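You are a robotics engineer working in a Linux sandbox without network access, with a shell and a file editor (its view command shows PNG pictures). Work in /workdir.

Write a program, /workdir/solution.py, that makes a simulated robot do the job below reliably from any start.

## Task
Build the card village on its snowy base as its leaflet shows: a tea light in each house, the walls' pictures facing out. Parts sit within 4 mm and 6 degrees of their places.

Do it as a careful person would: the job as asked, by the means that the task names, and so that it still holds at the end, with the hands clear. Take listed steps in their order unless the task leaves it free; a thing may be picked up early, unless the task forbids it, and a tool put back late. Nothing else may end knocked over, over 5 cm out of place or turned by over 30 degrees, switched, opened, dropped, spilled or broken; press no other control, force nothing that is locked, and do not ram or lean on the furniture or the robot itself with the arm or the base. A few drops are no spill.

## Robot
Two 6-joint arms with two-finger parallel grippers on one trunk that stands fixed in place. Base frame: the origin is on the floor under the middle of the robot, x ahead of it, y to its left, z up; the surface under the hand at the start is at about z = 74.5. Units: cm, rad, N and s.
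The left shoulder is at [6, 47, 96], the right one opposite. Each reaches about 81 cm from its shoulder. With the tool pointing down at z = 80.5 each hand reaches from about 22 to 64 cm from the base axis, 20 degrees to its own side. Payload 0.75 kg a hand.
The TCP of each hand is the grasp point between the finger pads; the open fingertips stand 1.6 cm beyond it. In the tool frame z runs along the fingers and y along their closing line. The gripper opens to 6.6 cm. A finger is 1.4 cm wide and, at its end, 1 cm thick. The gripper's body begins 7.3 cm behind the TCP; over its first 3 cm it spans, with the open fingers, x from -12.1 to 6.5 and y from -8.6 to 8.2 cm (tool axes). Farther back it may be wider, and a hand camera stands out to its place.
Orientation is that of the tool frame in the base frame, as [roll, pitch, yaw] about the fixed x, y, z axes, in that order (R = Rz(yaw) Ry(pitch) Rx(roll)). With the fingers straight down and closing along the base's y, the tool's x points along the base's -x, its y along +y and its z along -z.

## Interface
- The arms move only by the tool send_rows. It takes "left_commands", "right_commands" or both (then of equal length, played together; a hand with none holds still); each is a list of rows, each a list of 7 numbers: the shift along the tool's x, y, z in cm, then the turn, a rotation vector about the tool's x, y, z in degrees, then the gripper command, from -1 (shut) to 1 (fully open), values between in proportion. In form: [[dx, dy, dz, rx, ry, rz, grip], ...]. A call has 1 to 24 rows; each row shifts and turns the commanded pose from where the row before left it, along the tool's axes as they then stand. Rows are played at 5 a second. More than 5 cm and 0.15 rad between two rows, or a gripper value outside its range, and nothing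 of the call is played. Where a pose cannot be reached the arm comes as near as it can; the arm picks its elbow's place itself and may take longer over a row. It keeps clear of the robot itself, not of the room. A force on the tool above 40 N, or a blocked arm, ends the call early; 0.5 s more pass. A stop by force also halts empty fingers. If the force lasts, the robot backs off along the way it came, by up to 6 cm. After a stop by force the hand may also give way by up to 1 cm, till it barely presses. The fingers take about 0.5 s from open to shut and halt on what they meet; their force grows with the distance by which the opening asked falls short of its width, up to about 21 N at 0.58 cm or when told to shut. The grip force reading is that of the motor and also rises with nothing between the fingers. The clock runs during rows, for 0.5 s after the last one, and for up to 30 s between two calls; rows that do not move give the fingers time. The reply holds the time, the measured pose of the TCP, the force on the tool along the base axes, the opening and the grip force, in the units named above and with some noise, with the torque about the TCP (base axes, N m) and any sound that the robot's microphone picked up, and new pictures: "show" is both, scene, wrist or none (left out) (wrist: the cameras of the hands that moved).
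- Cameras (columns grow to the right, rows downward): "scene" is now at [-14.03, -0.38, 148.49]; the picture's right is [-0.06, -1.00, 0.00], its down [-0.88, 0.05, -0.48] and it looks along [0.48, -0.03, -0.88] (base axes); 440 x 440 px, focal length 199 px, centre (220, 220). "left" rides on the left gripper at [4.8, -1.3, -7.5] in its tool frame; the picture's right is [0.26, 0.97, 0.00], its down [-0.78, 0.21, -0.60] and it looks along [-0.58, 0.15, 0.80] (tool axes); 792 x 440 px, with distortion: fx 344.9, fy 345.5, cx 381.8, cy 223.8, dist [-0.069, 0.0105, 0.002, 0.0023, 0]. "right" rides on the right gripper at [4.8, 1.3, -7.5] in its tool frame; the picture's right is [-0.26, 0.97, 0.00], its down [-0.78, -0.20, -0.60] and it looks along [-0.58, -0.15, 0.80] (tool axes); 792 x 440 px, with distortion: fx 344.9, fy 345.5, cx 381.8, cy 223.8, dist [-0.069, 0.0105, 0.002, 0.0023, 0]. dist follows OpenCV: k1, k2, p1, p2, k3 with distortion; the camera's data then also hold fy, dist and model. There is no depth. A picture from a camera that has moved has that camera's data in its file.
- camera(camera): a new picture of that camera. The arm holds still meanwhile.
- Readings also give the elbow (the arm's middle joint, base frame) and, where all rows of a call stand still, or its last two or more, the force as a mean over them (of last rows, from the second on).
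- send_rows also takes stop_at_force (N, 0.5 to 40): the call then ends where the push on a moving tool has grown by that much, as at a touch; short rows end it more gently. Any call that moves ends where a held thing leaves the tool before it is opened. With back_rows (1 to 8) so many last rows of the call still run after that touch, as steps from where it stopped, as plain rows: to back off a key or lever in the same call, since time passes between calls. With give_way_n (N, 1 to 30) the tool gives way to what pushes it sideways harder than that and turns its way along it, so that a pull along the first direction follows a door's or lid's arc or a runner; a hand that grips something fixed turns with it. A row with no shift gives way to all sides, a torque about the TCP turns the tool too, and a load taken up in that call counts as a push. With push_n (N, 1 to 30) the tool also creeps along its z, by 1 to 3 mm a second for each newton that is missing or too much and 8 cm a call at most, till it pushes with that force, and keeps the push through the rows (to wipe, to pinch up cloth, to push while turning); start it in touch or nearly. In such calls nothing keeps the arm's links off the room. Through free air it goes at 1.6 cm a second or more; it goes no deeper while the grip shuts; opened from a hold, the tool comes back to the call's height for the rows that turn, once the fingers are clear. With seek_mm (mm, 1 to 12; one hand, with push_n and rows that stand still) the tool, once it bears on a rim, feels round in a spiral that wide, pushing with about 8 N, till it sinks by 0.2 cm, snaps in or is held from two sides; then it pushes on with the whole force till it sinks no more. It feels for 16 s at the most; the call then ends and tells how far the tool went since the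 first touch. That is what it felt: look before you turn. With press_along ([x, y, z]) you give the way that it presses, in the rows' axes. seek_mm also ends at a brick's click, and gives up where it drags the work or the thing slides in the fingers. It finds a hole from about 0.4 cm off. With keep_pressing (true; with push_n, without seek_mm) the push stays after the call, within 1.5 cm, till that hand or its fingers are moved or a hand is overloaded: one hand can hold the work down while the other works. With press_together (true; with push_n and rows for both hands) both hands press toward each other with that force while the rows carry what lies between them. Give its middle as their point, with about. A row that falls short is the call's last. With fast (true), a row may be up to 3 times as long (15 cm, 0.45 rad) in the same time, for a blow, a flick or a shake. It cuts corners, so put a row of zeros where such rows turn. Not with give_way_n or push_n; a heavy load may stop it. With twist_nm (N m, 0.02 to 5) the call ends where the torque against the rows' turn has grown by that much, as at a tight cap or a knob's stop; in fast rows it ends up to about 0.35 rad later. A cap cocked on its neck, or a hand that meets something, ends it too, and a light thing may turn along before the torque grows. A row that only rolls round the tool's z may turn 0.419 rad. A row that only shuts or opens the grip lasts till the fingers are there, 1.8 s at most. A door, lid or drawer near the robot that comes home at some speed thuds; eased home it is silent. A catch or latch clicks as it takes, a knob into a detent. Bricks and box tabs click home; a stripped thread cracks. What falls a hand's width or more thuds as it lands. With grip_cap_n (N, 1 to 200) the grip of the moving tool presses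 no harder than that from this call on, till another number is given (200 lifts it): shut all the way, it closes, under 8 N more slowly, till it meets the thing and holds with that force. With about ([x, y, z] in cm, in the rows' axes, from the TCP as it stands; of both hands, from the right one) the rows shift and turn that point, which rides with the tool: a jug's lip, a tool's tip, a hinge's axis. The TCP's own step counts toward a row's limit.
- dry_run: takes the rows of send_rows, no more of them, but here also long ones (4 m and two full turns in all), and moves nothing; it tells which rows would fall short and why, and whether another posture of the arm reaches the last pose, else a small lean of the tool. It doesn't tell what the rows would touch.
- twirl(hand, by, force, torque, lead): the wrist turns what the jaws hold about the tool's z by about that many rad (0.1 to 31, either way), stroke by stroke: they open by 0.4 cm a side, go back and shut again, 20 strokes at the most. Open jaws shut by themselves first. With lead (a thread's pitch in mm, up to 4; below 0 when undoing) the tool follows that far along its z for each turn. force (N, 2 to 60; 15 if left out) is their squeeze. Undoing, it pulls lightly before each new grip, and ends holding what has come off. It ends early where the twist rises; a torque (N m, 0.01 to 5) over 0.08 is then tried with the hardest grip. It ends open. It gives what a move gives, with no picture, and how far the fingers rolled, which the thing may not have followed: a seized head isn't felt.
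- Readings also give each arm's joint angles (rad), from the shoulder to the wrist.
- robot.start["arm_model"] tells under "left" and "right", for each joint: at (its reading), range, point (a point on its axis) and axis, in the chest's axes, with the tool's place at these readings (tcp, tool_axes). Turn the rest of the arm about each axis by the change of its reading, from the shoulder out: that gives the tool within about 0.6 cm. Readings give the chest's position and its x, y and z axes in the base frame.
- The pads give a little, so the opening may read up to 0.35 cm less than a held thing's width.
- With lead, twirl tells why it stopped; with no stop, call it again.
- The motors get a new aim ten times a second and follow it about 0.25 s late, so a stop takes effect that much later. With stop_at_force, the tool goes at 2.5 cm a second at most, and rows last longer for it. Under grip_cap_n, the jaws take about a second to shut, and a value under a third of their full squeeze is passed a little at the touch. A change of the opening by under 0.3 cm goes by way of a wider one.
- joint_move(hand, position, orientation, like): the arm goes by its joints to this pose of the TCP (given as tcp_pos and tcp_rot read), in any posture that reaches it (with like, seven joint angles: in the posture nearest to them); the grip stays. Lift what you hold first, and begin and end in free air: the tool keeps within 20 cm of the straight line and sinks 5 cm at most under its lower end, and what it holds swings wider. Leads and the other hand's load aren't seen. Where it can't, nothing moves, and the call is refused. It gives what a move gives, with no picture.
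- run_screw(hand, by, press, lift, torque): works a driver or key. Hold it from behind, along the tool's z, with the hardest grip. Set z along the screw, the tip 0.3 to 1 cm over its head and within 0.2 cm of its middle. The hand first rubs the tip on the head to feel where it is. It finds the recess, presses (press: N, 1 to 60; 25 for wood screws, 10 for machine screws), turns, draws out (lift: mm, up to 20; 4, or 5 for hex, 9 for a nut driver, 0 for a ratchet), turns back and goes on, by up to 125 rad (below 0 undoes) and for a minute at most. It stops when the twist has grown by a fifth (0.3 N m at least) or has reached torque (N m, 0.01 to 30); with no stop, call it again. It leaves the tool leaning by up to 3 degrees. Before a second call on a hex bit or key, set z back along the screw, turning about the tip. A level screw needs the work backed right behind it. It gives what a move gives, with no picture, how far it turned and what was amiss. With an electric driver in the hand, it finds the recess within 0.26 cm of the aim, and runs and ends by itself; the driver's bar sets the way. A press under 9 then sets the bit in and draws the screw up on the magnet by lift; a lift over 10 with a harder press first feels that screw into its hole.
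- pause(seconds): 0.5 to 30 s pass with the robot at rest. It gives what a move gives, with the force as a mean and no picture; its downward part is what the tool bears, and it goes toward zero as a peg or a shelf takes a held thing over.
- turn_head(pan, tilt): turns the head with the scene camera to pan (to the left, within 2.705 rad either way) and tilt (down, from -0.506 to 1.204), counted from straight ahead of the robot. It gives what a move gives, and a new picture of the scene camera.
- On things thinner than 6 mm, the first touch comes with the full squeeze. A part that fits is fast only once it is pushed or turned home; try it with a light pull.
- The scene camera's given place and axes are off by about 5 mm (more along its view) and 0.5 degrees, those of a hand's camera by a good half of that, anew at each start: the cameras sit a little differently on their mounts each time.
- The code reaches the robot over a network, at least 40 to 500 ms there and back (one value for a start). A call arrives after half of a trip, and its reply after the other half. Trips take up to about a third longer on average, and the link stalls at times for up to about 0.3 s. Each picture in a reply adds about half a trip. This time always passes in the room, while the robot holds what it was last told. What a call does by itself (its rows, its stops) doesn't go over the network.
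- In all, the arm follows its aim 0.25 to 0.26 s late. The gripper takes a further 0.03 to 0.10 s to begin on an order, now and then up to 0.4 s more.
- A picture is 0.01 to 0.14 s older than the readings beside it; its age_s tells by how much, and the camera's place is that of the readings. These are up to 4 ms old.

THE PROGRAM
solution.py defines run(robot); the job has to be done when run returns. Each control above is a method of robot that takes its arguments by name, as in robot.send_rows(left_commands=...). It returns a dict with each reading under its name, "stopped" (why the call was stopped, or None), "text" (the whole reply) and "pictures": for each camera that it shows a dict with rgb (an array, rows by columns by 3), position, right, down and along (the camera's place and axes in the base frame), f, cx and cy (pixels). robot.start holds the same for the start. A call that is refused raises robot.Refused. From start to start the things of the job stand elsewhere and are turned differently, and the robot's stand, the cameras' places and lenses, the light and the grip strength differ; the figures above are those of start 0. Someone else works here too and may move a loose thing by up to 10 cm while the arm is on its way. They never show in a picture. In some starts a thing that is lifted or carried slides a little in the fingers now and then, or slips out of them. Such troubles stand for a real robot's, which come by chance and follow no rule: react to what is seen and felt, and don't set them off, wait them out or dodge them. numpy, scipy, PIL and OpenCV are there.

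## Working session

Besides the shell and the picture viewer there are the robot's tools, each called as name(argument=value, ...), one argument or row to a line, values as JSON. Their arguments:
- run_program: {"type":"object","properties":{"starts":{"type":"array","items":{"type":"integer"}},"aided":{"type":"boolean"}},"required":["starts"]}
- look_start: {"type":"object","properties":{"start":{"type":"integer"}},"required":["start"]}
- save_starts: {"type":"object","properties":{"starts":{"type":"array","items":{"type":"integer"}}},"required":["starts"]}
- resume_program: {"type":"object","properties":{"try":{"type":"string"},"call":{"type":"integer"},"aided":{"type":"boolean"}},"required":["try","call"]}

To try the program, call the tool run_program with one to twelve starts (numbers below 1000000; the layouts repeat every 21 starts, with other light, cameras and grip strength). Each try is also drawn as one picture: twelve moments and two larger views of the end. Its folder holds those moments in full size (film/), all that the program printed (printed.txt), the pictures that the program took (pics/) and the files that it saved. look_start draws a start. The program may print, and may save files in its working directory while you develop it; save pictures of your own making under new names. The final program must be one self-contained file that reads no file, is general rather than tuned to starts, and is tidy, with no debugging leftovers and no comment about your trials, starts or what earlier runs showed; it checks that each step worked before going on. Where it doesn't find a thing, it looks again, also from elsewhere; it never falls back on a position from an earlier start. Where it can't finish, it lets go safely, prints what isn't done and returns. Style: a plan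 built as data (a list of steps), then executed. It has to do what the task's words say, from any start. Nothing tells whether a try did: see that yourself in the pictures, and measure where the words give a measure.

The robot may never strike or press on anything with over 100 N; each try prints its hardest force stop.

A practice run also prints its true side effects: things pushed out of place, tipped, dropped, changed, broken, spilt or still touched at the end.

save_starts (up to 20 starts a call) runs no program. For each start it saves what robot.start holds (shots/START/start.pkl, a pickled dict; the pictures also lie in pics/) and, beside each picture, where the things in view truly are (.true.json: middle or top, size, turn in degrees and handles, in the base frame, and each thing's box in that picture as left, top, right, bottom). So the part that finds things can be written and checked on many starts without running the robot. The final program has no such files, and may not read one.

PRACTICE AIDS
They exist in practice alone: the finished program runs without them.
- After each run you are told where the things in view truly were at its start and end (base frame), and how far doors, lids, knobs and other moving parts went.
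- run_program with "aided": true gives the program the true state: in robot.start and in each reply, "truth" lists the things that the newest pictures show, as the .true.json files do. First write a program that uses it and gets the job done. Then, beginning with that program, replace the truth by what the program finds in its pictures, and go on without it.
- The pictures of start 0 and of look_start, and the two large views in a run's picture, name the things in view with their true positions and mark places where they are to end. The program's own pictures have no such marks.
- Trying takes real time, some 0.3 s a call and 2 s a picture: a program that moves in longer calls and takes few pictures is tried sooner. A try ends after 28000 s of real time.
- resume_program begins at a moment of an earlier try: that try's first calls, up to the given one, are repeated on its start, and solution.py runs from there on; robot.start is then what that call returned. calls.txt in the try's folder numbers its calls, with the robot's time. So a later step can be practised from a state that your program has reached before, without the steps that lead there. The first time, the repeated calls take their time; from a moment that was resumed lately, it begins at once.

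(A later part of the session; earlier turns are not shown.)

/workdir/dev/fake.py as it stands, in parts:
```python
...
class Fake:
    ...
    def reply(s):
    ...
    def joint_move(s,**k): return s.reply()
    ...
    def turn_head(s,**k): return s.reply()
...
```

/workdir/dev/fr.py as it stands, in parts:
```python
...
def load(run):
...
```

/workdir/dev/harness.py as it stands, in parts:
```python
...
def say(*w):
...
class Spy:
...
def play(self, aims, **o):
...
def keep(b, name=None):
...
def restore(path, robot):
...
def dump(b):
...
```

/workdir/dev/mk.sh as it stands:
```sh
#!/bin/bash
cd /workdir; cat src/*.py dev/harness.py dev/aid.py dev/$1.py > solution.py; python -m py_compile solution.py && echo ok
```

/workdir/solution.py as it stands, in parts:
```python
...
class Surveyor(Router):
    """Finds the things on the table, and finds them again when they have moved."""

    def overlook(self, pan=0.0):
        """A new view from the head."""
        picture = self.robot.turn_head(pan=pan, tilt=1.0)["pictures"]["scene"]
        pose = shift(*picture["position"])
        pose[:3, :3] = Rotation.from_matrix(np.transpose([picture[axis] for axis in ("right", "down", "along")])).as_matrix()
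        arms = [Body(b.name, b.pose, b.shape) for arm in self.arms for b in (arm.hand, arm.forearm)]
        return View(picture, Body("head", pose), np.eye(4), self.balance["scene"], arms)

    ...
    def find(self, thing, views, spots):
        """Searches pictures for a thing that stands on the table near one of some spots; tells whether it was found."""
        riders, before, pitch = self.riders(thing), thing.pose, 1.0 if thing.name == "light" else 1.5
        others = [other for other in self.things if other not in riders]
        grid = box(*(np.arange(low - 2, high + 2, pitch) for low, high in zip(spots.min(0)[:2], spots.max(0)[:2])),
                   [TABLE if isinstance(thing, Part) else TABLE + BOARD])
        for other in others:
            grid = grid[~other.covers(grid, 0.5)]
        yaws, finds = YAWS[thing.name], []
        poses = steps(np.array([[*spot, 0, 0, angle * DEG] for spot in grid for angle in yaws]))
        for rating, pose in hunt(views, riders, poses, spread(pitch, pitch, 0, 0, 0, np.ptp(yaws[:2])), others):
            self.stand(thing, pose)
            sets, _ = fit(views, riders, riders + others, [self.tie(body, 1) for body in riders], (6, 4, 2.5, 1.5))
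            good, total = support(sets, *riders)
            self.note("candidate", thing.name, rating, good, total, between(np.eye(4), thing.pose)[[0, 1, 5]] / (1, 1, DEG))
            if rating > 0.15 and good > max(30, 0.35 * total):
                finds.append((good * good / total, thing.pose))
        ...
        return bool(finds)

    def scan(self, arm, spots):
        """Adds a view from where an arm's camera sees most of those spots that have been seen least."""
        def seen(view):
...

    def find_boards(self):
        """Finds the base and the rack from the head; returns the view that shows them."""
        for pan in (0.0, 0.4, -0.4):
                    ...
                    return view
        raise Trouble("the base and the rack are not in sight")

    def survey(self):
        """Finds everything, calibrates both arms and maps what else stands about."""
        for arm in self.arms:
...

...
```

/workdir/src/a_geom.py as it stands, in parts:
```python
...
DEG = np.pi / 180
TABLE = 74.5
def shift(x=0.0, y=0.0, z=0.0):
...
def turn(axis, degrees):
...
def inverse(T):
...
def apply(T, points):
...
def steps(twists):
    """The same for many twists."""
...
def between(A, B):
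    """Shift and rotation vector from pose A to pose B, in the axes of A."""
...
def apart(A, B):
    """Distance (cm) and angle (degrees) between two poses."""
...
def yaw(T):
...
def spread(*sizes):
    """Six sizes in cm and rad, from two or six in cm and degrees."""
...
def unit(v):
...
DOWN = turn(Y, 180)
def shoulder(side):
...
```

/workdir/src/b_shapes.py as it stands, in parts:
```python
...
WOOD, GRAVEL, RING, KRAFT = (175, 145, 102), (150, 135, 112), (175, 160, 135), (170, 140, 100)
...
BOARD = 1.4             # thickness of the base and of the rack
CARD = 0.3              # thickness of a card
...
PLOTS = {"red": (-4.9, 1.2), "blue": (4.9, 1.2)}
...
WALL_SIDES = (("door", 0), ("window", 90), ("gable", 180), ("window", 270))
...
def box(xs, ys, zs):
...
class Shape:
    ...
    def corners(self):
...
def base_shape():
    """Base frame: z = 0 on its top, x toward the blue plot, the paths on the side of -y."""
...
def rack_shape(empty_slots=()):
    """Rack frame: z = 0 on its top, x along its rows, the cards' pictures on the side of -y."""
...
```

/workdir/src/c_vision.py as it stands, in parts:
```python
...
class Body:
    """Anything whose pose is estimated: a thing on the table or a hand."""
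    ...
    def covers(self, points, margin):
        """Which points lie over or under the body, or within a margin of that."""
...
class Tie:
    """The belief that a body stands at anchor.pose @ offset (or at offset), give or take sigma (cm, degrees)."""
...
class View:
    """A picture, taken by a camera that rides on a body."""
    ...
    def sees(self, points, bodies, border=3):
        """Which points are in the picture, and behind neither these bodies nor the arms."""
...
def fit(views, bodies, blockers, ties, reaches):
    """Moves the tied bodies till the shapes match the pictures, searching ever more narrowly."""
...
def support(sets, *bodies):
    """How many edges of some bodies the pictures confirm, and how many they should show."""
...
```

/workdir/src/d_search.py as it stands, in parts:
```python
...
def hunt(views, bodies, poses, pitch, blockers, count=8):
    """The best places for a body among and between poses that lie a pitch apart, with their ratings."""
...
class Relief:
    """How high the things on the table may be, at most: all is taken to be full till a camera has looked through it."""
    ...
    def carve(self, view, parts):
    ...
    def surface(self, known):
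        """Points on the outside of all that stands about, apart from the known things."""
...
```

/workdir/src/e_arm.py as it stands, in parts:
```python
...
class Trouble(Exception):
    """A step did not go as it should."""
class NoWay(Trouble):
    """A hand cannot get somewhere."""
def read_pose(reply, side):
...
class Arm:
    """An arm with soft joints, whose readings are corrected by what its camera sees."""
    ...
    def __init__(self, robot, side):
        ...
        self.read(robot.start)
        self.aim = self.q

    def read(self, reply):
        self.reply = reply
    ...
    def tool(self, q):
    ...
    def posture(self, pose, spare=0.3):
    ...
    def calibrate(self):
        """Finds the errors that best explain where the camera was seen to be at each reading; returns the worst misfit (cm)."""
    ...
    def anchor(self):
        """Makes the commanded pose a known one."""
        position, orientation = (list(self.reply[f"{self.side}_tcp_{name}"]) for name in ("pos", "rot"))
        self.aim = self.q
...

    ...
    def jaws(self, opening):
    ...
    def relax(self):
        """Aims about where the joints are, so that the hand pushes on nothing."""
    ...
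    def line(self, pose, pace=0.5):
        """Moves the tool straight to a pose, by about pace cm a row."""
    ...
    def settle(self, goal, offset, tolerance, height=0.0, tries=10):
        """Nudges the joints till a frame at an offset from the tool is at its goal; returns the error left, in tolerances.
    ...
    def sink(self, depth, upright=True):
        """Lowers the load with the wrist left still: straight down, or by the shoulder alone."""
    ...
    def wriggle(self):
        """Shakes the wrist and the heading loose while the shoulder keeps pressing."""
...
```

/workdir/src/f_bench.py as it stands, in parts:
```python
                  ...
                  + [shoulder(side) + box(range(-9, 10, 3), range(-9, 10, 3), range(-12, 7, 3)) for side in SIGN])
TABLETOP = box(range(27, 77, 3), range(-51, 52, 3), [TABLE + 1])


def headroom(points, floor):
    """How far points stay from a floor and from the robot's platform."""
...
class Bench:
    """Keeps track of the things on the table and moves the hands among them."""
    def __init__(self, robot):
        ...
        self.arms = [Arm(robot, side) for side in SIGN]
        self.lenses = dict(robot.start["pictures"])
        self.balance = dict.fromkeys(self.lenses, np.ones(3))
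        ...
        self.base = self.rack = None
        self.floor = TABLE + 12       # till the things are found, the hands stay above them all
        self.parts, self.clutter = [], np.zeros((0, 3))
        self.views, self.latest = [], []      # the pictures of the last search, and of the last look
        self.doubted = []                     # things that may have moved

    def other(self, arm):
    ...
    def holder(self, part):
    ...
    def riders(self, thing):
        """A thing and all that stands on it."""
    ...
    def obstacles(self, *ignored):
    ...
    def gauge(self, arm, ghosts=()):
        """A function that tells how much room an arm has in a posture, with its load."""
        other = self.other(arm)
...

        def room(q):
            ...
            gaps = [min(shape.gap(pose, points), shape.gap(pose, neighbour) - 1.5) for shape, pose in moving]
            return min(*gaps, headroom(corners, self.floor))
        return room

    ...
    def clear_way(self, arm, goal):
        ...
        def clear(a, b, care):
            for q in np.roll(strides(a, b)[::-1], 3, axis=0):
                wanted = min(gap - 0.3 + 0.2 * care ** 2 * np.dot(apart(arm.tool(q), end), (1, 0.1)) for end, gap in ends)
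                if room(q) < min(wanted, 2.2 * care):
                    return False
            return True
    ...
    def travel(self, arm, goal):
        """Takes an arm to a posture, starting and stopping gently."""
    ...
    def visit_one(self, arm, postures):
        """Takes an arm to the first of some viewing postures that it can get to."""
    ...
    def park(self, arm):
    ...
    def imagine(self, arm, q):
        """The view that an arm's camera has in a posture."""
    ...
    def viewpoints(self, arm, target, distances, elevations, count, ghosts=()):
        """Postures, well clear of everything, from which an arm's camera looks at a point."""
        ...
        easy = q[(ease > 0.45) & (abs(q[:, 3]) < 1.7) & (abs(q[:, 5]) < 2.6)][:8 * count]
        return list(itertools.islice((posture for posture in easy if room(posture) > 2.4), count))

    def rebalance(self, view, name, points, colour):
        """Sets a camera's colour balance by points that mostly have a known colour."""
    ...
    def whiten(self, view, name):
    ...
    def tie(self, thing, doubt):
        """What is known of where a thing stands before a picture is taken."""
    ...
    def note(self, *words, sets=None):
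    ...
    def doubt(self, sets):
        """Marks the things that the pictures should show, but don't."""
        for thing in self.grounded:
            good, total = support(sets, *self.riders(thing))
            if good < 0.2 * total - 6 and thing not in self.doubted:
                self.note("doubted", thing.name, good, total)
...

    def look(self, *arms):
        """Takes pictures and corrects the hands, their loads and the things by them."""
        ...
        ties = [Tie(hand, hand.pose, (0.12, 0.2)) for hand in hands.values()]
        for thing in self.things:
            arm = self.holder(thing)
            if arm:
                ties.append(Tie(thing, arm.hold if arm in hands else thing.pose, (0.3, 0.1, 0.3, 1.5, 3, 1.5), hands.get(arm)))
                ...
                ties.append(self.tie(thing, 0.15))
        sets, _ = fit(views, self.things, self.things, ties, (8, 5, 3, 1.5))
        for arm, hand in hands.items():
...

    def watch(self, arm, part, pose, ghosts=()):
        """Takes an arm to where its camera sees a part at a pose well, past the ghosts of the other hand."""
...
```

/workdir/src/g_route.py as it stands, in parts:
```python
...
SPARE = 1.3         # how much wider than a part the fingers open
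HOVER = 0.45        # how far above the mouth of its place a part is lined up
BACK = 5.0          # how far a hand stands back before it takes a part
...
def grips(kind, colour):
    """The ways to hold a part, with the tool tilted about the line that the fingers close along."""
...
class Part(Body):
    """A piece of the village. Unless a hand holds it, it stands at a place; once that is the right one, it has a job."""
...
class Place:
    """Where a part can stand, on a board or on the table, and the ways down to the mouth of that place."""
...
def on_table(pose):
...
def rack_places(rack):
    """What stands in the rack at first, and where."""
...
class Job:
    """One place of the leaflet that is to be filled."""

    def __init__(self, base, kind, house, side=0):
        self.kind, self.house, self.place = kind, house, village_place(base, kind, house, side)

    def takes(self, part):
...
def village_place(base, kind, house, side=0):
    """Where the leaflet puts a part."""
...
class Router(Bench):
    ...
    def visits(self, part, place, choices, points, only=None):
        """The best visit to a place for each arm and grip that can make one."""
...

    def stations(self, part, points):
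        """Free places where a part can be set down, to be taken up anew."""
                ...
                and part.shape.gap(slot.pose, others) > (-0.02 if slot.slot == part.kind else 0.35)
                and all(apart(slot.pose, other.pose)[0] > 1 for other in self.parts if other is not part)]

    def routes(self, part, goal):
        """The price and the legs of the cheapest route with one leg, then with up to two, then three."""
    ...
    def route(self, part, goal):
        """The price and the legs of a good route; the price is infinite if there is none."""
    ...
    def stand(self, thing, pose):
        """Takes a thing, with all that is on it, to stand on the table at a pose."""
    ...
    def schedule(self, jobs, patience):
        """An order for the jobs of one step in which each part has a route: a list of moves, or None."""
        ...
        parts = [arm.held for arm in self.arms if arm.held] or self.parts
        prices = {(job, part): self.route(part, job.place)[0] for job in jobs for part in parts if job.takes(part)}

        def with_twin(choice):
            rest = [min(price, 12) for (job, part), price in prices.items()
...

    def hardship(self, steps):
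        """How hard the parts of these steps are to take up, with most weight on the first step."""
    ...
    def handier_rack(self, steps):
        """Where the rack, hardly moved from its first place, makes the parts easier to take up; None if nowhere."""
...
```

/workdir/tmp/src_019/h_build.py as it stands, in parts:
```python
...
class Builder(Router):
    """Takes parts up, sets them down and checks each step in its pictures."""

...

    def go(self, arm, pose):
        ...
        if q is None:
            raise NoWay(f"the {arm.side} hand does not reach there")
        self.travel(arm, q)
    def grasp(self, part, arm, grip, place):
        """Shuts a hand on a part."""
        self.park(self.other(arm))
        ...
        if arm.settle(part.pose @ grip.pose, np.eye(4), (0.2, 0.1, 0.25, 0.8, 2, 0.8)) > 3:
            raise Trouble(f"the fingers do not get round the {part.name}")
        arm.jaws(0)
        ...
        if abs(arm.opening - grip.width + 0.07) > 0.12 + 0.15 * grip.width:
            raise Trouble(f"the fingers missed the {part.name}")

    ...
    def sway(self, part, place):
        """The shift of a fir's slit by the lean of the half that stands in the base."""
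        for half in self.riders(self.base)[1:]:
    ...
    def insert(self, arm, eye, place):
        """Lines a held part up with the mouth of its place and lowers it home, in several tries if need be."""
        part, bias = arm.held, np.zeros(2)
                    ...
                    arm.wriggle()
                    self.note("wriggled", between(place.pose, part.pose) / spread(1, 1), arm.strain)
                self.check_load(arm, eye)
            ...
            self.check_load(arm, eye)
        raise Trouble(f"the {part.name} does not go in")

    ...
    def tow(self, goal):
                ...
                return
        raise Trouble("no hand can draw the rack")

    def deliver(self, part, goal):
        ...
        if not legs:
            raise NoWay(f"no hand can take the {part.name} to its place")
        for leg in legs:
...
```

```bash
cd /workdir; cp -r src tmp/src_020; python - <<'EOF'
import re
def sub(path, old, new, count=1):
    s=open(path).read(); assert s.count(old)>=1, (path, old); open(path,'w').write(s.replace(old,new) if count==0 else s.replace(old,new,count))
f='src/e_arm.py'
sub(f,'''        self.aim = self.q
        self.read(self.robot.joint_move(hand=self.side, position=position, orientation=orientation))
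''','''        self.aim, like = self.q, list(self.reply[self.side + "_joint angles"])
        with contextlib.suppress(self.robot.Refused):
            self.read(self.robot.joint_move(hand=self.side, position=position, orientation=orientation, like=like))
''')
f='src/f_bench.py'
sub(f,'''TABLETOP = box(range(27, 77, 3), range(-51, 52, 3), [TABLE + 1])
''','''TABLETOP = box(range(27, 77, 3), range(-51, 52, 3), [TABLE + 1])
LOW, HIGH = TABLE + 5, TABLE + 13       # floors for travel: above the small things, wherever they are, and above all
''')
sub(f,'''        self.floor = TABLE + 12       # till the things are found, the hands stay above them all
        self.parts, self.clutter = [], np.zeros((0, 3))
        self.views, self.latest = [], []      # the pictures of the last search, and of the last look
        self.doubted = []                     # things that may have moved
''','''        self.parts, self.clutter, self.floor = [], np.zeros((0, 3)), HIGH
        self.views, self.latest = [], []        # the pictures of the last search, and of the last look
        self.doubted, self.trusted = [], []     # things that may have moved, and things just found where they were
''')
sub(f,'''        """A function that tells how much room an arm has in a posture, with its load."""''','''        """A function that tells how much room an arm and its load have in a posture: all round, and above the floor."""''')
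sub(f,'''            return min(*gaps, headroom(corners, self.floor))''','''            return np.array([min(*gaps, headroom(corners, TABLE)), corners[:, 2].min() - self.floor])''')
sub(f,'''                wanted = min(gap - 0.3 + 0.2 * care ** 2 * np.dot(apart(arm.tool(q), end), (1, 0.1)) for end, gap in ends)
                if room(q) < min(wanted, 2.2 * care):
''','''                wanted = [gaps - 0.3 + care ** 2 * np.dot(apart(arm.tool(q), end), (1, 0.1)) * np.array([0.2, 0.5])
                          for end, gaps in ends]
                if (room(q) < np.min(wanted, axis=0, initial=2.2 * care)).any():
''')
sub(f,'''if room(posture) > 2.4), count))''','''if (room(posture) > (2.4, 0)).all()), count))''')
sub(f,'''        for thing in self.grounded:
            good, total = support(sets, *self.riders(thing))
            if good < 0.2 * total - 6 and thing not in self.doubted:''','''        for thing in self.grounded:
            good, total = support(sets, *self.riders(thing))
            if good < 0.2 * total - 6 and thing not in self.trusted and (thing is not self.rack or self.riders(thing)[1:]):''')
sub(f,'''        for thing in self.things:
            arm = self.holder(thing)
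''','''        things = [thing for thing in self.things if not any(thing in self.riders(other) for other in self.doubted)]
        for thing in things:
            arm = self.holder(thing)
''')
sub(f,'''        sets, _ = fit(views, self.things, self.things, ties, (8, 5, 3, 1.5))''','''        sets, _ = fit(views, things, things, ties, (8, 5, 3, 1.5))''')
f='src/g_route.py'
sub(f,'''        prices = {(job, part): self.route(part, job.place)[0] for job in jobs for part in parts if job.takes(part)}
''','''        prices = {(job, part): self.route(part, job.place)[0] for job in jobs for part in parts
                  if job.takes(part) and self.vacant(job.place, part)}
''')
sub(f,'''                and all(apart(slot.pose, other.pose)[0] > 1 for other in self.parts if other is not part)]
''','''                and self.vacant(slot, part)]
''')
sub(f,'''    def stations(self, part, points):''','''    def vacant(self, place, part):
        """Whether no other part stands at a place, except for the half that a fir is to cross."""
        return all(other is part or apart(place.pose, other.pose)[0] > 1 or (other.job and not place.slot) for other in self.parts)

    def stations(self, part, points):''')
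EOF
cat > src/h_survey.py <<'EOF'


# ---------------------------------------------------------------- finding the things

LOOSE = ("light", "light", "roof", "roof")
SEARCH = {"base": (1.5, range(0, 360, 8), 0.2), "rack": (1.5, range(0, 360, 5), 0.09),      # pitch, turns, least merit
          "roof": (1.5, range(0, 180, 15), 0.3), "light": (1.0, [0], 0.3)}


class Surveyor(Router):
    """Finds the things on the table, and finds them again when they have moved."""

    def overlook(self, pan):
        """A new view from the head."""
        picture = self.robot.turn_head(pan=pan, tilt=1.0)["pictures"]["scene"]
        pose = shift(*picture["position"])
        pose[:3, :3] = Rotation.from_matrix(np.transpose([picture[axis] for axis in ("right", "down", "along")])).as_matrix()
        arms = [Body(b.name, b.pose, b.shape) for arm in self.arms for b in (arm.hand, arm.forearm)]
        return View(picture, Body("head", pose), np.eye(4), self.balance["scene"], arms)

    def find(self, thing, views, spots):
        """Searches pictures for a thing that stands on the table among some spots; tells whether it was found."""
        riders, (pitch, yaws, least) = self.riders(thing), SEARCH[thing.name]
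        others = [other for other in self.things if other not in riders]
        grid = box(*(np.arange(low - 2, high + 2, pitch) for low, high in zip(spots.min(0)[:2], spots.max(0)[:2])),
                   [TABLE if isinstance(thing, Part) else TABLE + BOARD])
        for other in others:
            grid = grid[~other.covers(grid, 0.5)]
        poses = steps(np.array([[*spot, 0, 0, angle * DEG] for spot in grid for angle in yaws]))
        finds = [(0, thing.pose)]
        for rating, pose in hunt(views, riders, poses, spread(pitch, pitch, 0, 0, 0, np.ptp(yaws[:2])), others):
            self.stand(thing, pose)
            sets, _ = fit(views, riders, riders + others, [self.tie(body, 1) for body in riders], (6, 4, 2.5, 1.5))
            good, total = support(sets, *riders)
            self.note("candidate", thing.name, rating, good, total, between(np.eye(4), thing.pose)[[0, 1, 5]] / (1, 1, DEG))
            if good > 30 and rating * good / total > least:
                finds.append((rating * good * good / total, thing.pose))
        self.stand(thing, max(finds, key=lambda find: find[0])[1])
        return len(finds) > 1

    def scan(self, arm, spots):
        """Adds a view from where an arm's camera sees most of those spots that have been seen least."""
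        def seen(view):
            return view.sees(spots, self.parts, 10) * np.minimum(35 / np.linalg.norm(spots - view.pose[:3, 3], axis=1), 1) ** 2
        need = 0.25 ** sum(map(seen, self.views), np.zeros(len(spots)))
        odds = need * np.exp(-np.linalg.norm(spots - shoulder(arm.side), axis=1) / 20)
        places = [q for target in self.dice.choice(spots, 5, p=odds / odds.sum())
                  for q in self.viewpoints(arm, target, (24, 44), (45, 90), 10)]
        self.visit_one(arm, sorted(places, key=lambda q: -need @ seen(self.imagine(arm, q))))
        self.look(arm)
        self.views += self.latest

    def find_boards(self):
        """Finds the base and the rack from the head; returns the view that shows them."""
        for pan in (0.0, 0.4, -0.4):
            self.base, self.rack, self.parts = Body("base", np.eye(4), base_shape()), None, []
            view = self.overlook(pan)
            self.rebalance(view, "scene", TABLETOP, WOOD)
            if self.find(self.base, [view], TABLETOP):
                self.whiten(view, "scene")
                self.rack = Body("rack", np.eye(4), rack_shape())
                self.parts = [Part(*card) for card in rack_places(self.rack)]
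                if self.find(self.rack, [view], TABLETOP):
                    return view
        raise Trouble("the base and the rack are not in sight")

    def survey(self):
        """Finds everything, calibrates both arms and maps what else stands about."""
        for arm in self.arms:
            self.park(arm)
        relief, missing = Relief(), list(LOOSE)
        self.views, self.doubted = [self.find_boards()], []
        spots = TABLETOP[self.rack.covers(TABLETOP, 28) & (abs(TABLETOP[:, 1] - self.rack.pose[1, 3]) < 42)]

        def chart(views):
            for view in views:
                relief.carve(view, self.parts)
            self.clutter = relief.surface(self.things)
        chart(self.views)
        for arm in self.arms:
            self.calibrate(arm)
            chart(self.views)
            for _ in range(3):
                self.scan(arm, spots)
                chart(self.latest)
            self.park(arm)
        for arm in self.arms * 3:
            for kind in missing[:]:
                part = Part(kind, None, on_table(np.eye(4)))
                if self.find(part, self.views, spots):
                    self.parts.append(part)
                    missing.remove(kind)
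            if not missing:
                self.rack_home, self.floor = self.rack.pose, LOW
                return chart([])
            self.scan(arm, spots)
            chart(self.latest)
            self.park(arm)
        raise Trouble(f"a {missing[0]} is not to be found")

    def track(self):
        """Finds again whatever may have been moved."""
        while self.doubted:
            thing, self.views, self.floor = self.doubted[0], [], HIGH
            before, spots = thing.pose, TABLETOP[np.linalg.norm(TABLETOP - thing.pose[:3, 3], axis=1) < 14]
            near, far = sorted(self.arms, key=lambda arm: np.linalg.norm(shoulder(arm.side) - before[:3, 3]))
            for arm in (near, near, far, near, far):
                with contextlib.suppress(NoWay):
                    self.park(self.other(arm))
                    self.scan(arm, spots)
                    if self.find(thing, self.views, spots):
                        break
            else:
                raise Trouble(f"the {thing.name} is not to be found")
            self.note("found", thing.name, between(before, thing.pose) / spread(1, 1))
            self.doubted.remove(thing)
            self.trusted.append(thing)
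        self.floor = LOW

    def resight(self, part, sets, pivot, sizes):
        """If pictures confirm little of a part, tries other poses about a pivot; tells whether one fits clearly better."""
        good, total = support(sets, part)
        before = best = part.pose
        if good < 0.5 * total:
            bar = 1.3 * good + 8
            for move in steps(self.dice.normal(0, 1, (30, 6)) * spread(*sizes) * np.linspace(0, 1.3, 30)[:, None]):
                part.pose = pivot @ move @ inverse(pivot) @ before
                trial, _ = fit(self.latest, [part], self.things, [Tie(part, part.pose, (0.2, 2))], (12, 6, 3, 1.5))
                found, shown = support(trial, part)
                if found > max(bar, 0.5 * shown):
                    bar, best = found, part.pose
            self.note("resight", part.name, good, total, bar, between(before, best) / spread(1, 1))
        part.pose = best
        return best is not before
EOF
cat > src/i_build.py <<'EOF'


# ---------------------------------------------------------------- taking and placing parts

AIM = {"light": (0.07, 0.07, 0.35, 1.5, 1.5, 6), "roof": (0.15, 0.12, 0.4, 2, 2, 1.5), "tall": (0.12, 0.12, 0.35, 1.2, 1.2, 2)}
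AIM_CARD = (0.15, 0.08, 0.35, 1.2, 1.2, 1.2)


def sighted(sets, *bodies):
    good, total = support(sets, *bodies)
    return good >= max(12, 0.25 * total)


class Builder(Surveyor):
    """Takes parts up, sets them down and checks each step in its pictures."""

    def go(self, arm, pose):
        arm.trim = np.eye(4)
        q = arm.posture(pose, 0.15)
        if q is None:
            raise NoWay(f"the {arm.side} hand does not reach there")
        self.travel(arm, q)

    @contextlib.contextmanager
    def attempt(self, arm, pose):
        """Remembers the pose that a hand was making for, if that goes wrong."""
        try:
            yield
        except Trouble:
            if not self.doubted:
                self.mishaps.append((arm, pose))
            raise

    def grasp(self, part, arm, grip, place):
        """Shuts a hand on a part."""
        self.park(self.other(arm))
        part.place, part.pose = place, place.pose
        if arm.grip < grip.width + SPARE - 0.1:
            self.go(arm, shift(z=3) @ arm.hand.pose) if False else None
        arm.jaws(grip.width + SPARE)
        self.go(arm, part.pose @ grip.pose @ shift(z=-BACK))
        sets = self.look(arm)
        if not place.board and self.resight(part, sets, part.pose, (0.7, 0.7, 0, 0, 0, 8)):
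            self.stand(part, part.pose)
            self.doubted = [thing for thing in self.doubted if thing is not part]
            sets = self.look(arm)
        self.note("before", part.name, support(sets, part), sets=sets)
        if not (sighted(sets, part) or place.board and sighted(sets, *self.riders(place.board))):
            self.doubted = list(dict.fromkeys([place.board or part] + self.doubted))
        if self.doubted:
            raise Trouble(f"the {self.doubted[0].name} is not where it was")
        try:
            arm.line(part.pose @ grip.pose)
            if arm.settle(part.pose @ grip.pose, np.eye(4), (0.2, 0.1, 0.25, 0.8, 2, 0.8)) > 3:
                raise Trouble(f"the fingers do not get round the {part.name}")
            arm.jaws(0)
            self.note("shut", arm.opening, between(part.pose @ grip.pose, arm.hand.pose) / spread(1, 1))
            if abs(arm.opening - grip.width + 0.07) > 0.12 + 0.15 * grip.width:
                raise Trouble(f"the fingers missed the {part.name}")
        except Trouble:
            self.let_go(arm, grip.width)
            raise

    def take(self, part, leg):
        arm = leg.arm
        with self.attempt(arm, leg.pick.place.pose @ leg.grip.pose):
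            self.grasp(part, arm, leg.grip, leg.pick.place)
            arm.held, arm.hold, part.place, part.job = part, inverse(leg.grip.pose), None, None
            arm.line(shift(z=leg.pick.way[0][2, 3]) @ arm.hand.pose)

    def let_go(self, arm, width):
        arm.relax()
        arm.jaws(width + SPARE)
        arm.held = None
        arm.line(arm.hand.pose @ shift(z=-BACK))

    def sway(self, part, place):
        """The shift of a fir's slit by the lean of the half that stands in the base."""
        for half in self.riders(self.base)[1:]:
            if (part.kind, half.kind) == ("tall", "short") and apart(half.pose, place.pose)[0] < 1:
                return shift(*(apply(half.pose, 6 * Z) - apply(place.pose, 6 * Z)))
        return np.eye(4)

    def check_load(self, arm, eye, place):
        """Sees how a part lies in the fingers, and where its place is."""
        part, sets = arm.held, self.look(arm, eye)
        if self.resight(part, sets, arm.hand.pose, (0.6, 0, 0.6, 0, 10, 0)):
            arm.hold = inverse(arm.hand.pose) @ part.pose
            sets = self.look(arm, eye)
        self.note("load", [support([s], part) for s in sets], arm.opening, sets=sets)
        if place.board in self.doubted:
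            raise Trouble(f"the {place.board.name} is not where it was")
        if not sighted(sets, part):
            raise Trouble(f"the {part.name} is not seen in the fingers")

    def insert(self, arm, eye, place):
        """Lines a held part up with the mouth of its place and lowers it home, in several tries if need be."""
        part, bias, aim = arm.held, np.zeros(2), AIM.get(arm.held.kind, AIM_CARD)

        def off():
            return between(place.pose, part.pose)[:3]
        for _ in range(8):
            left = arm.settle(self.sway(part, place) @ place.pose @ shift(*bias, place.mouth + 0.1), arm.hold, aim, HOVER - 0.1)
            self.note("settled", left, between(place.pose, part.pose) / spread(1, 1))
            arm.sink(off()[2] - place.mouth + 0.35, upright=False)
            self.note("plunged", between(place.pose, part.pose) / spread(1, 1), arm.strain)
            if off()[2] < place.mouth - 0.15 or (abs(off()[:2]) < np.multiply(aim[:2], 2.2)).all():
                if off()[2] > 1.5:
                    arm.line(place.pose @ shift(z=0.4) @ inverse(arm.hold))
                    self.note("slid", between(place.pose, part.pose) / spread(1, 1), arm.strain)
                arm.sink(np.clip(off()[2] + 0.1, 0.1, 1))
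                self.note("sunk", between(place.pose, part.pose) / spread(1, 1), arm.strain)
                if off()[2] > 0.15:
                    arm.wriggle()
                    self.note("wriggled", between(place.pose, part.pose) / spread(1, 1), arm.strain)
                self.check_load(arm, eye, place)
                self.note("in", between(place.pose, part.pose) / spread(1, 1))
                if off()[2] < (0.3 if place.slot else 0.2):
                    return
            bias = np.clip(bias - 0.2 * off()[:2], -0.15, 0.15)
            arm.line(place.pose @ shift(z=place.mouth + HOVER + 0.2) @ inverse(arm.hold))
            self.check_load(arm, eye, place)
        raise Trouble(f"the {part.name} does not go in")

    def lower(self, arm, eye, place, way):
        """Takes a held part down the way to its place, or back out if that fails."""
        passed = way[:1]
        try:
            if len(way) > 2:
                arm.settle(place.pose @ way[0], arm.hold, (0.15, 0.15, 0.5, 2, 2, 3))
            for stop in way[1:]:
                arm.line(place.pose @ stop @ inverse(arm.hold))
                passed.append(stop)
                self.note("way", between(place.pose @ stop, arm.held.pose) / spread(1, 1), arm.strain)
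            if len(way) > 2:
                self.check_load(arm, eye, place)
            self.insert(arm, eye, place)
        except Trouble:
            for stop in passed[::-1]:
                arm.line(place.pose @ stop @ inverse(arm.hold))
            raise

    def put(self, part, leg):
        arm, eye, place, way = leg.arm, self.other(leg.arm), leg.put.place, leg.put.way
        with self.attempt(arm, place.pose @ leg.grip.pose):
            stops = [place.pose @ stop @ inverse(arm.hold) for stop in way + [np.eye(4)]]
            self.park(eye)
            self.go(arm, stops[0])
            self.watch(eye, part, place.pose @ way[-1],
                       [Body("", stop, arm.hand.shape) for stop in stops[-2:] + stops[:-2] + [stops[-1] @ shift(z=-BACK)]])
            self.check_load(arm, eye, place)
            self.note("hover", between(place.pose @ way[0], part.pose) / spread(1, 1), "hold", between(inverse(leg.grip.pose), arm.hold) / spread(1, 1))
            if np.greater(apart(leg.grip.pose, inverse(arm.hold)), (1, 6)).any():
                raise Trouble(f"the {part.name} has slid in the fingers")
            self.lower(arm, eye, place, way)
            part.place = place
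            self.let_go(arm, leg.grip.width)
            self.check_placed(part, self.look(arm, eye))

    def check_placed(self, part, sets):
        """Makes sure that a part stands at its place; if not, notes where it does."""
        place = part.place
        self.note("placed", support(sets, part), between(place.pose, part.pose) / spread(1, 1), sets=sets)
        if self.resight(part, sets, place.pose, (0.4, 0.3, 0.4, 6, 5, 5)):
            if place.board and np.greater(apart(place.pose, part.pose), (0.3, 4.5)).any():
                part.place, part.job = Place(place.board, inverse(place.board.pose) @ part.pose, place.slot, place.mouth, place.ways), None
                raise Trouble(f"the {part.name} sits askew")

    def deliver(self, part, job):
        price, legs = self.route(part, job.place)
        if not legs:
            raise NoWay(f"no hand can take the {part.name} to its place")
        for leg in legs:
            self.note("LEG", part.name, leg.arm.side, between(DOWN, leg.grip.pose) / spread(1, 1), price)
            if part.place:
                self.take(part, leg)
            self.put(part, leg)
            self.trusted = []
        part.job = job
        self.note("DONE", job.house, job.kind)

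    def tow(self, goal):
        """Draws the rack a little way over the table, by a low card that lies in line with the table's drag."""
        change, feet = goal @ inverse(self.rack.pose), apply(self.rack.pose, box(range(-24, 25, 4), (-4, 4), [0]))
        drag, offers = unit(apply(change, feet) - feet), []
        for card in self.riders(self.rack)[1:]:
            choices, twist = grips(card.kind, card.colour), abs(np.cross(feet - card.pose[:3, 3], drag)[:, 2].mean())
            place = Place(self.rack, card.place.offset, card.place.slot, ways=[[inverse(card.pose) @ change @ card.pose]])
            for (arm, index), visit in self.visits(card, place, choices, self.obstacles(card)).items():
                grip = choices[index]
                price = visit.price + grip.price + 0.15 * twist + 0.1 * (grip.pose[2, 3] + 5 * (card.kind == "tall"))
                offers.append((price, card, arm, grip, Place(self.rack, visit.place.offset, place.slot)))
        if not offers:
            raise NoWay("no hand can draw the rack")
        _, card, arm, grip, place = min(offers, key=lambda offer: offer[0])
        self.note("TOW", card.name, arm.side, between(self.rack.pose, goal) / spread(1, 1))
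        with self.attempt(arm, place.pose @ grip.pose):
            self.grasp(card, arm, grip, place)
            start = arm.hand.pose
            try:
                arm.line(goal @ inverse(self.rack.pose) @ start, 0.3)
                arm.settle(goal @ inverse(self.rack.pose) @ start, np.eye(4), (0.25, 0.25, 0.25, 1.5, 1.5, 1), tries=3)
            finally:
                moved = arm.hand.pose @ inverse(start) @ card.pose
                self.stand(self.rack, shift(*moved[:2, 3], TABLE + BOARD) @ turn(Z, yaw(moved)) @ inverse(place.offset) @ shift(z=place.offset[2, 3]))
                self.doubted.append(self.rack)
                self.let_go(arm, CARD)
        self.track()
        self.note("towed", between(goal, self.rack.pose) / spread(1, 1))
EOF
python - <<'EOF'
s=open('/workdir/src/i_build.py').read()
s=s.replace('''        if arm.grip < grip.width + SPARE - 0.1:
            self.go(arm, shift(z=3) @ arm.hand.pose) if False else None
''','')
open('/workdir/src/i_build.py','w').write(s)
EOF
cat > src/j_run.py <<'EOF'


# ---------------------------------------------------------------- the leaflet, step by step

PLAN = [
    [("light", house) for house in PLOTS],
    [(kind, house, side) for house in PLOTS for kind, side in WALL_SIDES if kind != "window"],
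    [(kind, house, side) for house in PLOTS for kind, side in WALL_SIDES if kind == "window"],
    [("roof", house) for house in PLOTS],
    [("short", house) for house in PLOTS],
    [("tall", house) for house in PLOTS],
]


class Foreman(Builder):
    """Works through the plan; after any trouble it finds out how things stand, and plans anew."""

    def undone(self, plan):
        """The steps of a plan that are left, with the jobs that are left of them."""
        done = [part.job.task for part in self.parts if part.job]
        return [jobs for jobs in ([Job(self.base, task) for task in tasks if task not in done] for tasks in plan) if jobs]

    def advance(self, steps):
        """Does the first of some steps. If its parts are hard to reach, the rack is drawn to a better place first."""
        for tows in range(4, -1, -1):
            moves = self.schedule(steps[0], iter(range(4)))
            self.note("schedule", moves and [f"{m.part.name}:{m.price:.1f}" for m in moves])
            if not tows or any(arm.held for arm in self.arms) or (moves and self.hardship(steps[:1]) < 4):
                break
            goal = self.handier_rack(steps)
            if goal is None:
                break
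            self.tow(goal)
        if not moves:
            raise NoWay("no hand can bring the next parts to their places")
        for move in moves:
            self.track()
            self.deliver(move.part, move.job)

    def inspect(self):
        """Looks the finished village over with both hands; whatever sits askew is put on again."""
        for part in [part for part in self.parts if part.kind in ("roof", "tall")]:
            arm = min(self.arms, key=lambda arm: np.linalg.norm(shoulder(arm.side) - part.pose[:3, 3]))
            self.park(self.other(arm))
            self.watch(arm, part, part.pose)
            self.check_placed(part, self.look(arm))

    def recover(self):
        """Notes what has left the fingers."""
        for arm in self.arms:
            if arm.held and arm.opening < 0.1:
                part, arm.held = arm.held, None
                self.stand(part, on_table(part.pose).pose)
                self.doubted.append(part)

    def work(self, plan):
        """Tells whether the plan was carried out."""
        for arm in self.arms:
            arm.anchor()
        for _ in range(20):
            try:
                if self.rack_home is None:
                    self.survey()
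                self.track()
                while self.undone(plan):
                    self.advance(self.undone(plan))
                self.inspect()
                return True
            except Trouble as trouble:
                print("Setback:", trouble)
                self.note("TROUBLE", trouble)
                self.recover()
        return False

    def unload(self, arm):
        """Stands a held part wherever it can, or else lays it on the table."""
        part = arm.held
        for station in self.stations(part, self.obstacles(part)):
            with contextlib.suppress(Trouble):
                for leg in next(self.routes(part, station))[1]:
                    return self.put(part, leg)
            if not arm.held:
                return

    def withdraw(self):
        for arm in self.arms:
            if arm.held:
                self.unload(arm)
        for arm in self.arms:
            with contextlib.suppress(Trouble):
                self.park(arm)


def run(robot):
    foreman = Foreman(robot)
    finished = foreman.work(PLAN)
    foreman.withdraw()
    left = [f"{job.kind} ({job.house} side)" for jobs in foreman.undone(PLAN) for job in jobs]
    print("The village is built." if finished else f"Not done: {', '.join(left) or 'the last check'}.")
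EOF
python - <<'EOF'
def sub(path, old, new, count=1):
    s=open(path).read(); assert s.count(old)>=1, (path, old); open(path,'w').write(s.replace(old,new,count))
sub('/workdir/src/g_route.py','''    def __init__(self, base, kind, house, side=0):
        self.kind, self.house, self.place = kind, house, village_place(base, kind, house, side)
''','''    def __init__(self, base, task):
        self.task, (self.kind, self.house), self.place = task, task[:2], village_place(base, *task)
''')
EOF
cat > dev/e17.py <<'EOF'

_run=run; _init=Foreman.__init__; B=[]
def _i(self,*a): _init(self,*a); B.append(self)
Foreman.__init__=_i
_deliver=Builder.deliver
def deliver(self,*a): _deliver(self,*a); self.views=[]; keep(self)
Builder.deliver=deliver
_survey=Surveyor.survey
def survey(self): _survey(self); keep(self,'survey.pkl')
Surveyor.survey=survey
_recover=Foreman.recover
def recover(self): say(traceback.format_exc()); keep(self,f'trouble{self.robot.n:04d}.pkl'); _recover(self)
Foreman.recover=recover
def run(robot):
    robot=Spy(robot)
    try: _run(robot)
    except Exception as e:
        say(traceback.format_exc()); print(repr(e)); keep(B[0],'crash.pkl')
    finally: dump(B[0])
EOF
cat tmp/p1.txt | tail -2
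```

```text
020_start1 206s TOW[-3.6  1.5] -5 10.0>0.4 (117s) rli:l15(1.5) bli:r35(1.7) bdo:l0(1.0) rdo:l20(1.1) rga:l20(1.4) bga:r15+r10(2.1) bwi:l0(1.7) bwi:r45+l10(4.1) rwi:l0(1.7) rwi:r20+l20+l0(4.7) rro:l0(1.0) bro:r5(1.0) rsh:l0(1.0) bsh:r5(1.0) bta:r0(1.5) rta:l5(1.6)
020_start2 166s bli:r20(1.5) rli:l20(1.5) rdo:r0(1.0) bga:r0(1.0) bdo:l45(1.7) rga:r35+r0(2.3) TOW[-2.4  0. ] 0 3.2>0.2 (77s) bwi:r0(1.8) bwi:r0(1.9) rwi:r0(1.7) rwi:r45+r0(4.0) rro:r20(1.2) bro:r25(1.3) bsh:r5(1.0) rsh:l30(1.2) bta:r0(1.5) rta:r55(2.2)
```

```bash
cd /workdir; pkill -f plan6; cat > dev/dry2.py <<'EOF'
# whole build on the kinematic stand-in, from a kept survey
import os,sys; os.chdir('/workdir')
exec(open('dev/fake.py').read()); exec(open('dev/harness.py').read())
F=Fake(0); S=Spy(F); b=restore(f'runs/{sys.argv[1]}/survey.pkl',S); b.__class__=Foreman
b.rack_home=b.rack.pose; b.mishaps=[]; b.doubted=[]; b.trusted=[]; b.floor=LOW
r=Relief()
for v in b.views: r.carve(v,[p for p in b.parts if p.place.board])
b.clutter=r.surface(b.things); b.views=[]
for p in b.parts: p.job=None
for a in b.arms: a.lead*=0; F.T[a.side]=read_pose(a.reply,a.side)
sighted=lambda *a: True
Bench.look=lambda s,*a,**k: []; Arm.wriggle=lambda s: None; Surveyor.find=lambda *a: True
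_j=Arm.jaws
def jaws(s,o):
    if o==0: F.w[s.side]=B[0]; s.grip=B[0]; s.play([s.aim])
    else: _j(s,o)
Arm.jaws=jaws; B=[0]; _g=Builder.grasp
def grasp(s,part,arm,grip,place): B[0]=grip.width-0.07; _g(s,part,arm,grip,place)
Builder.grasp=grasp
os.makedirs('tmp/d'+sys.argv[1],exist_ok=True); os.chdir('tmp/d'+sys.argv[1]); print(b.work(PLAN)); b.withdraw(); dump(b)
EOF
(timeout 560 python dev/dry2.py 020_start10 > tmp/d1.txt 2>&1 &) ; timeout 560 python dev/dry2.py 020_start16 2>&1 | tail; cat tmp/d1.txt | tail; grep -E "LEG|TOW|TROUBLE|sched" tmp/d020_start16/notes.txt
```

```text
True
calls 463 real 172 pic 1 move 0 cpu 157 MB 228
True
calls 419 real 149 pic 1 move 0 cpu 136 MB 244
2 schedule ['light:1.5', 'light:1.5']
2 LEG light right [-0.28 0.00 -2.33 0.00 15.00 0.00] 1.52
19 LEG light left [0.28 0.00 -2.33 0.00 -15.00 0.00] 1.53
39 schedule ['blue door:1.0', 'red door:1.4', 'blue gable:2.3', 'red gable:2.4']
39 LEG blue door left [-0.00 0.00 -8.50 0.00 -5.00 0.00] 1.01
58 LEG red door left [-0.00 0.00 -6.50 0.00 -30.00 0.00] 1.44
80 LEG blue gable right [-0.00 0.00 -8.50 -54.13 0.00 -171.67] 2.31
99 LEG blue gable left [-0.00 0.00 -8.50 0.00 0.00 0.00] 2.31
119 LEG red gable left [-0.00 0.00 -6.50 68.88 -0.00 -166.30] 2.45
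138 LEG red gable left [-0.00 0.00 -6.50 0.00 0.00 0.00] 2.45
158 schedule ['red window:1.7', 'red window:4.7', 'blue window:2.0', 'blue window:4.8']
158 LEG red window left [-0.00 0.00 -5.30 0.00 0.00 0.00] 1.71
180 LEG red window right [-1.50 0.00 -4.60 0.00 30.00 0.00] 4.68
200 LEG red window left [1.50 0.00 -4.60 38.96 -0.00 -175.73] 4.68
221 LEG red window left [-0.00 0.00 -4.60 0.00 0.00 0.00] 4.68
245 LEG blue window left [-0.68 0.00 -7.29 0.00 -10.00 0.00] 2.00
267 LEG blue window right [-2.07 0.00 -7.00 -83.11 0.00 -159.66] 4.85
287 LEG blue window right [-0.00 0.00 -7.30 0.00 0.00 0.00] 4.85
310 schedule None
310 TOW short right [2.97 -2.44 -0.00 0.00 0.00 0.00]
326 schedule ['roof:1.0', 'roof:1.4']
326 LEG roof right [-0.00 0.00 -5.80 -0.00 0.00 -90.00] 1.00
345 LEG roof left [-0.60 0.00 -5.99 0.00 30.00 0.00] 1.37
367 schedule ['short:1.0', 'short:1.0']
367 LEG short left [-0.00 0.00 -4.60 0.00 0.00 0.00] 1.00
387 LEG short right [-0.00 0.00 -4.60 0.00 -5.00 0.00] 1.01
405 schedule ['tall:1.4', 'tall:1.6']
405 LEG tall right [-0.00 0.00 -8.60 0.00 0.00 0.00] 1.42
424 LEG tall left [0.18 0.00 -8.58 0.00 -15.00 0.00] 1.59
```

```bash
cd /workdir; dev/mk.sh e17
```

```text
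ok
```

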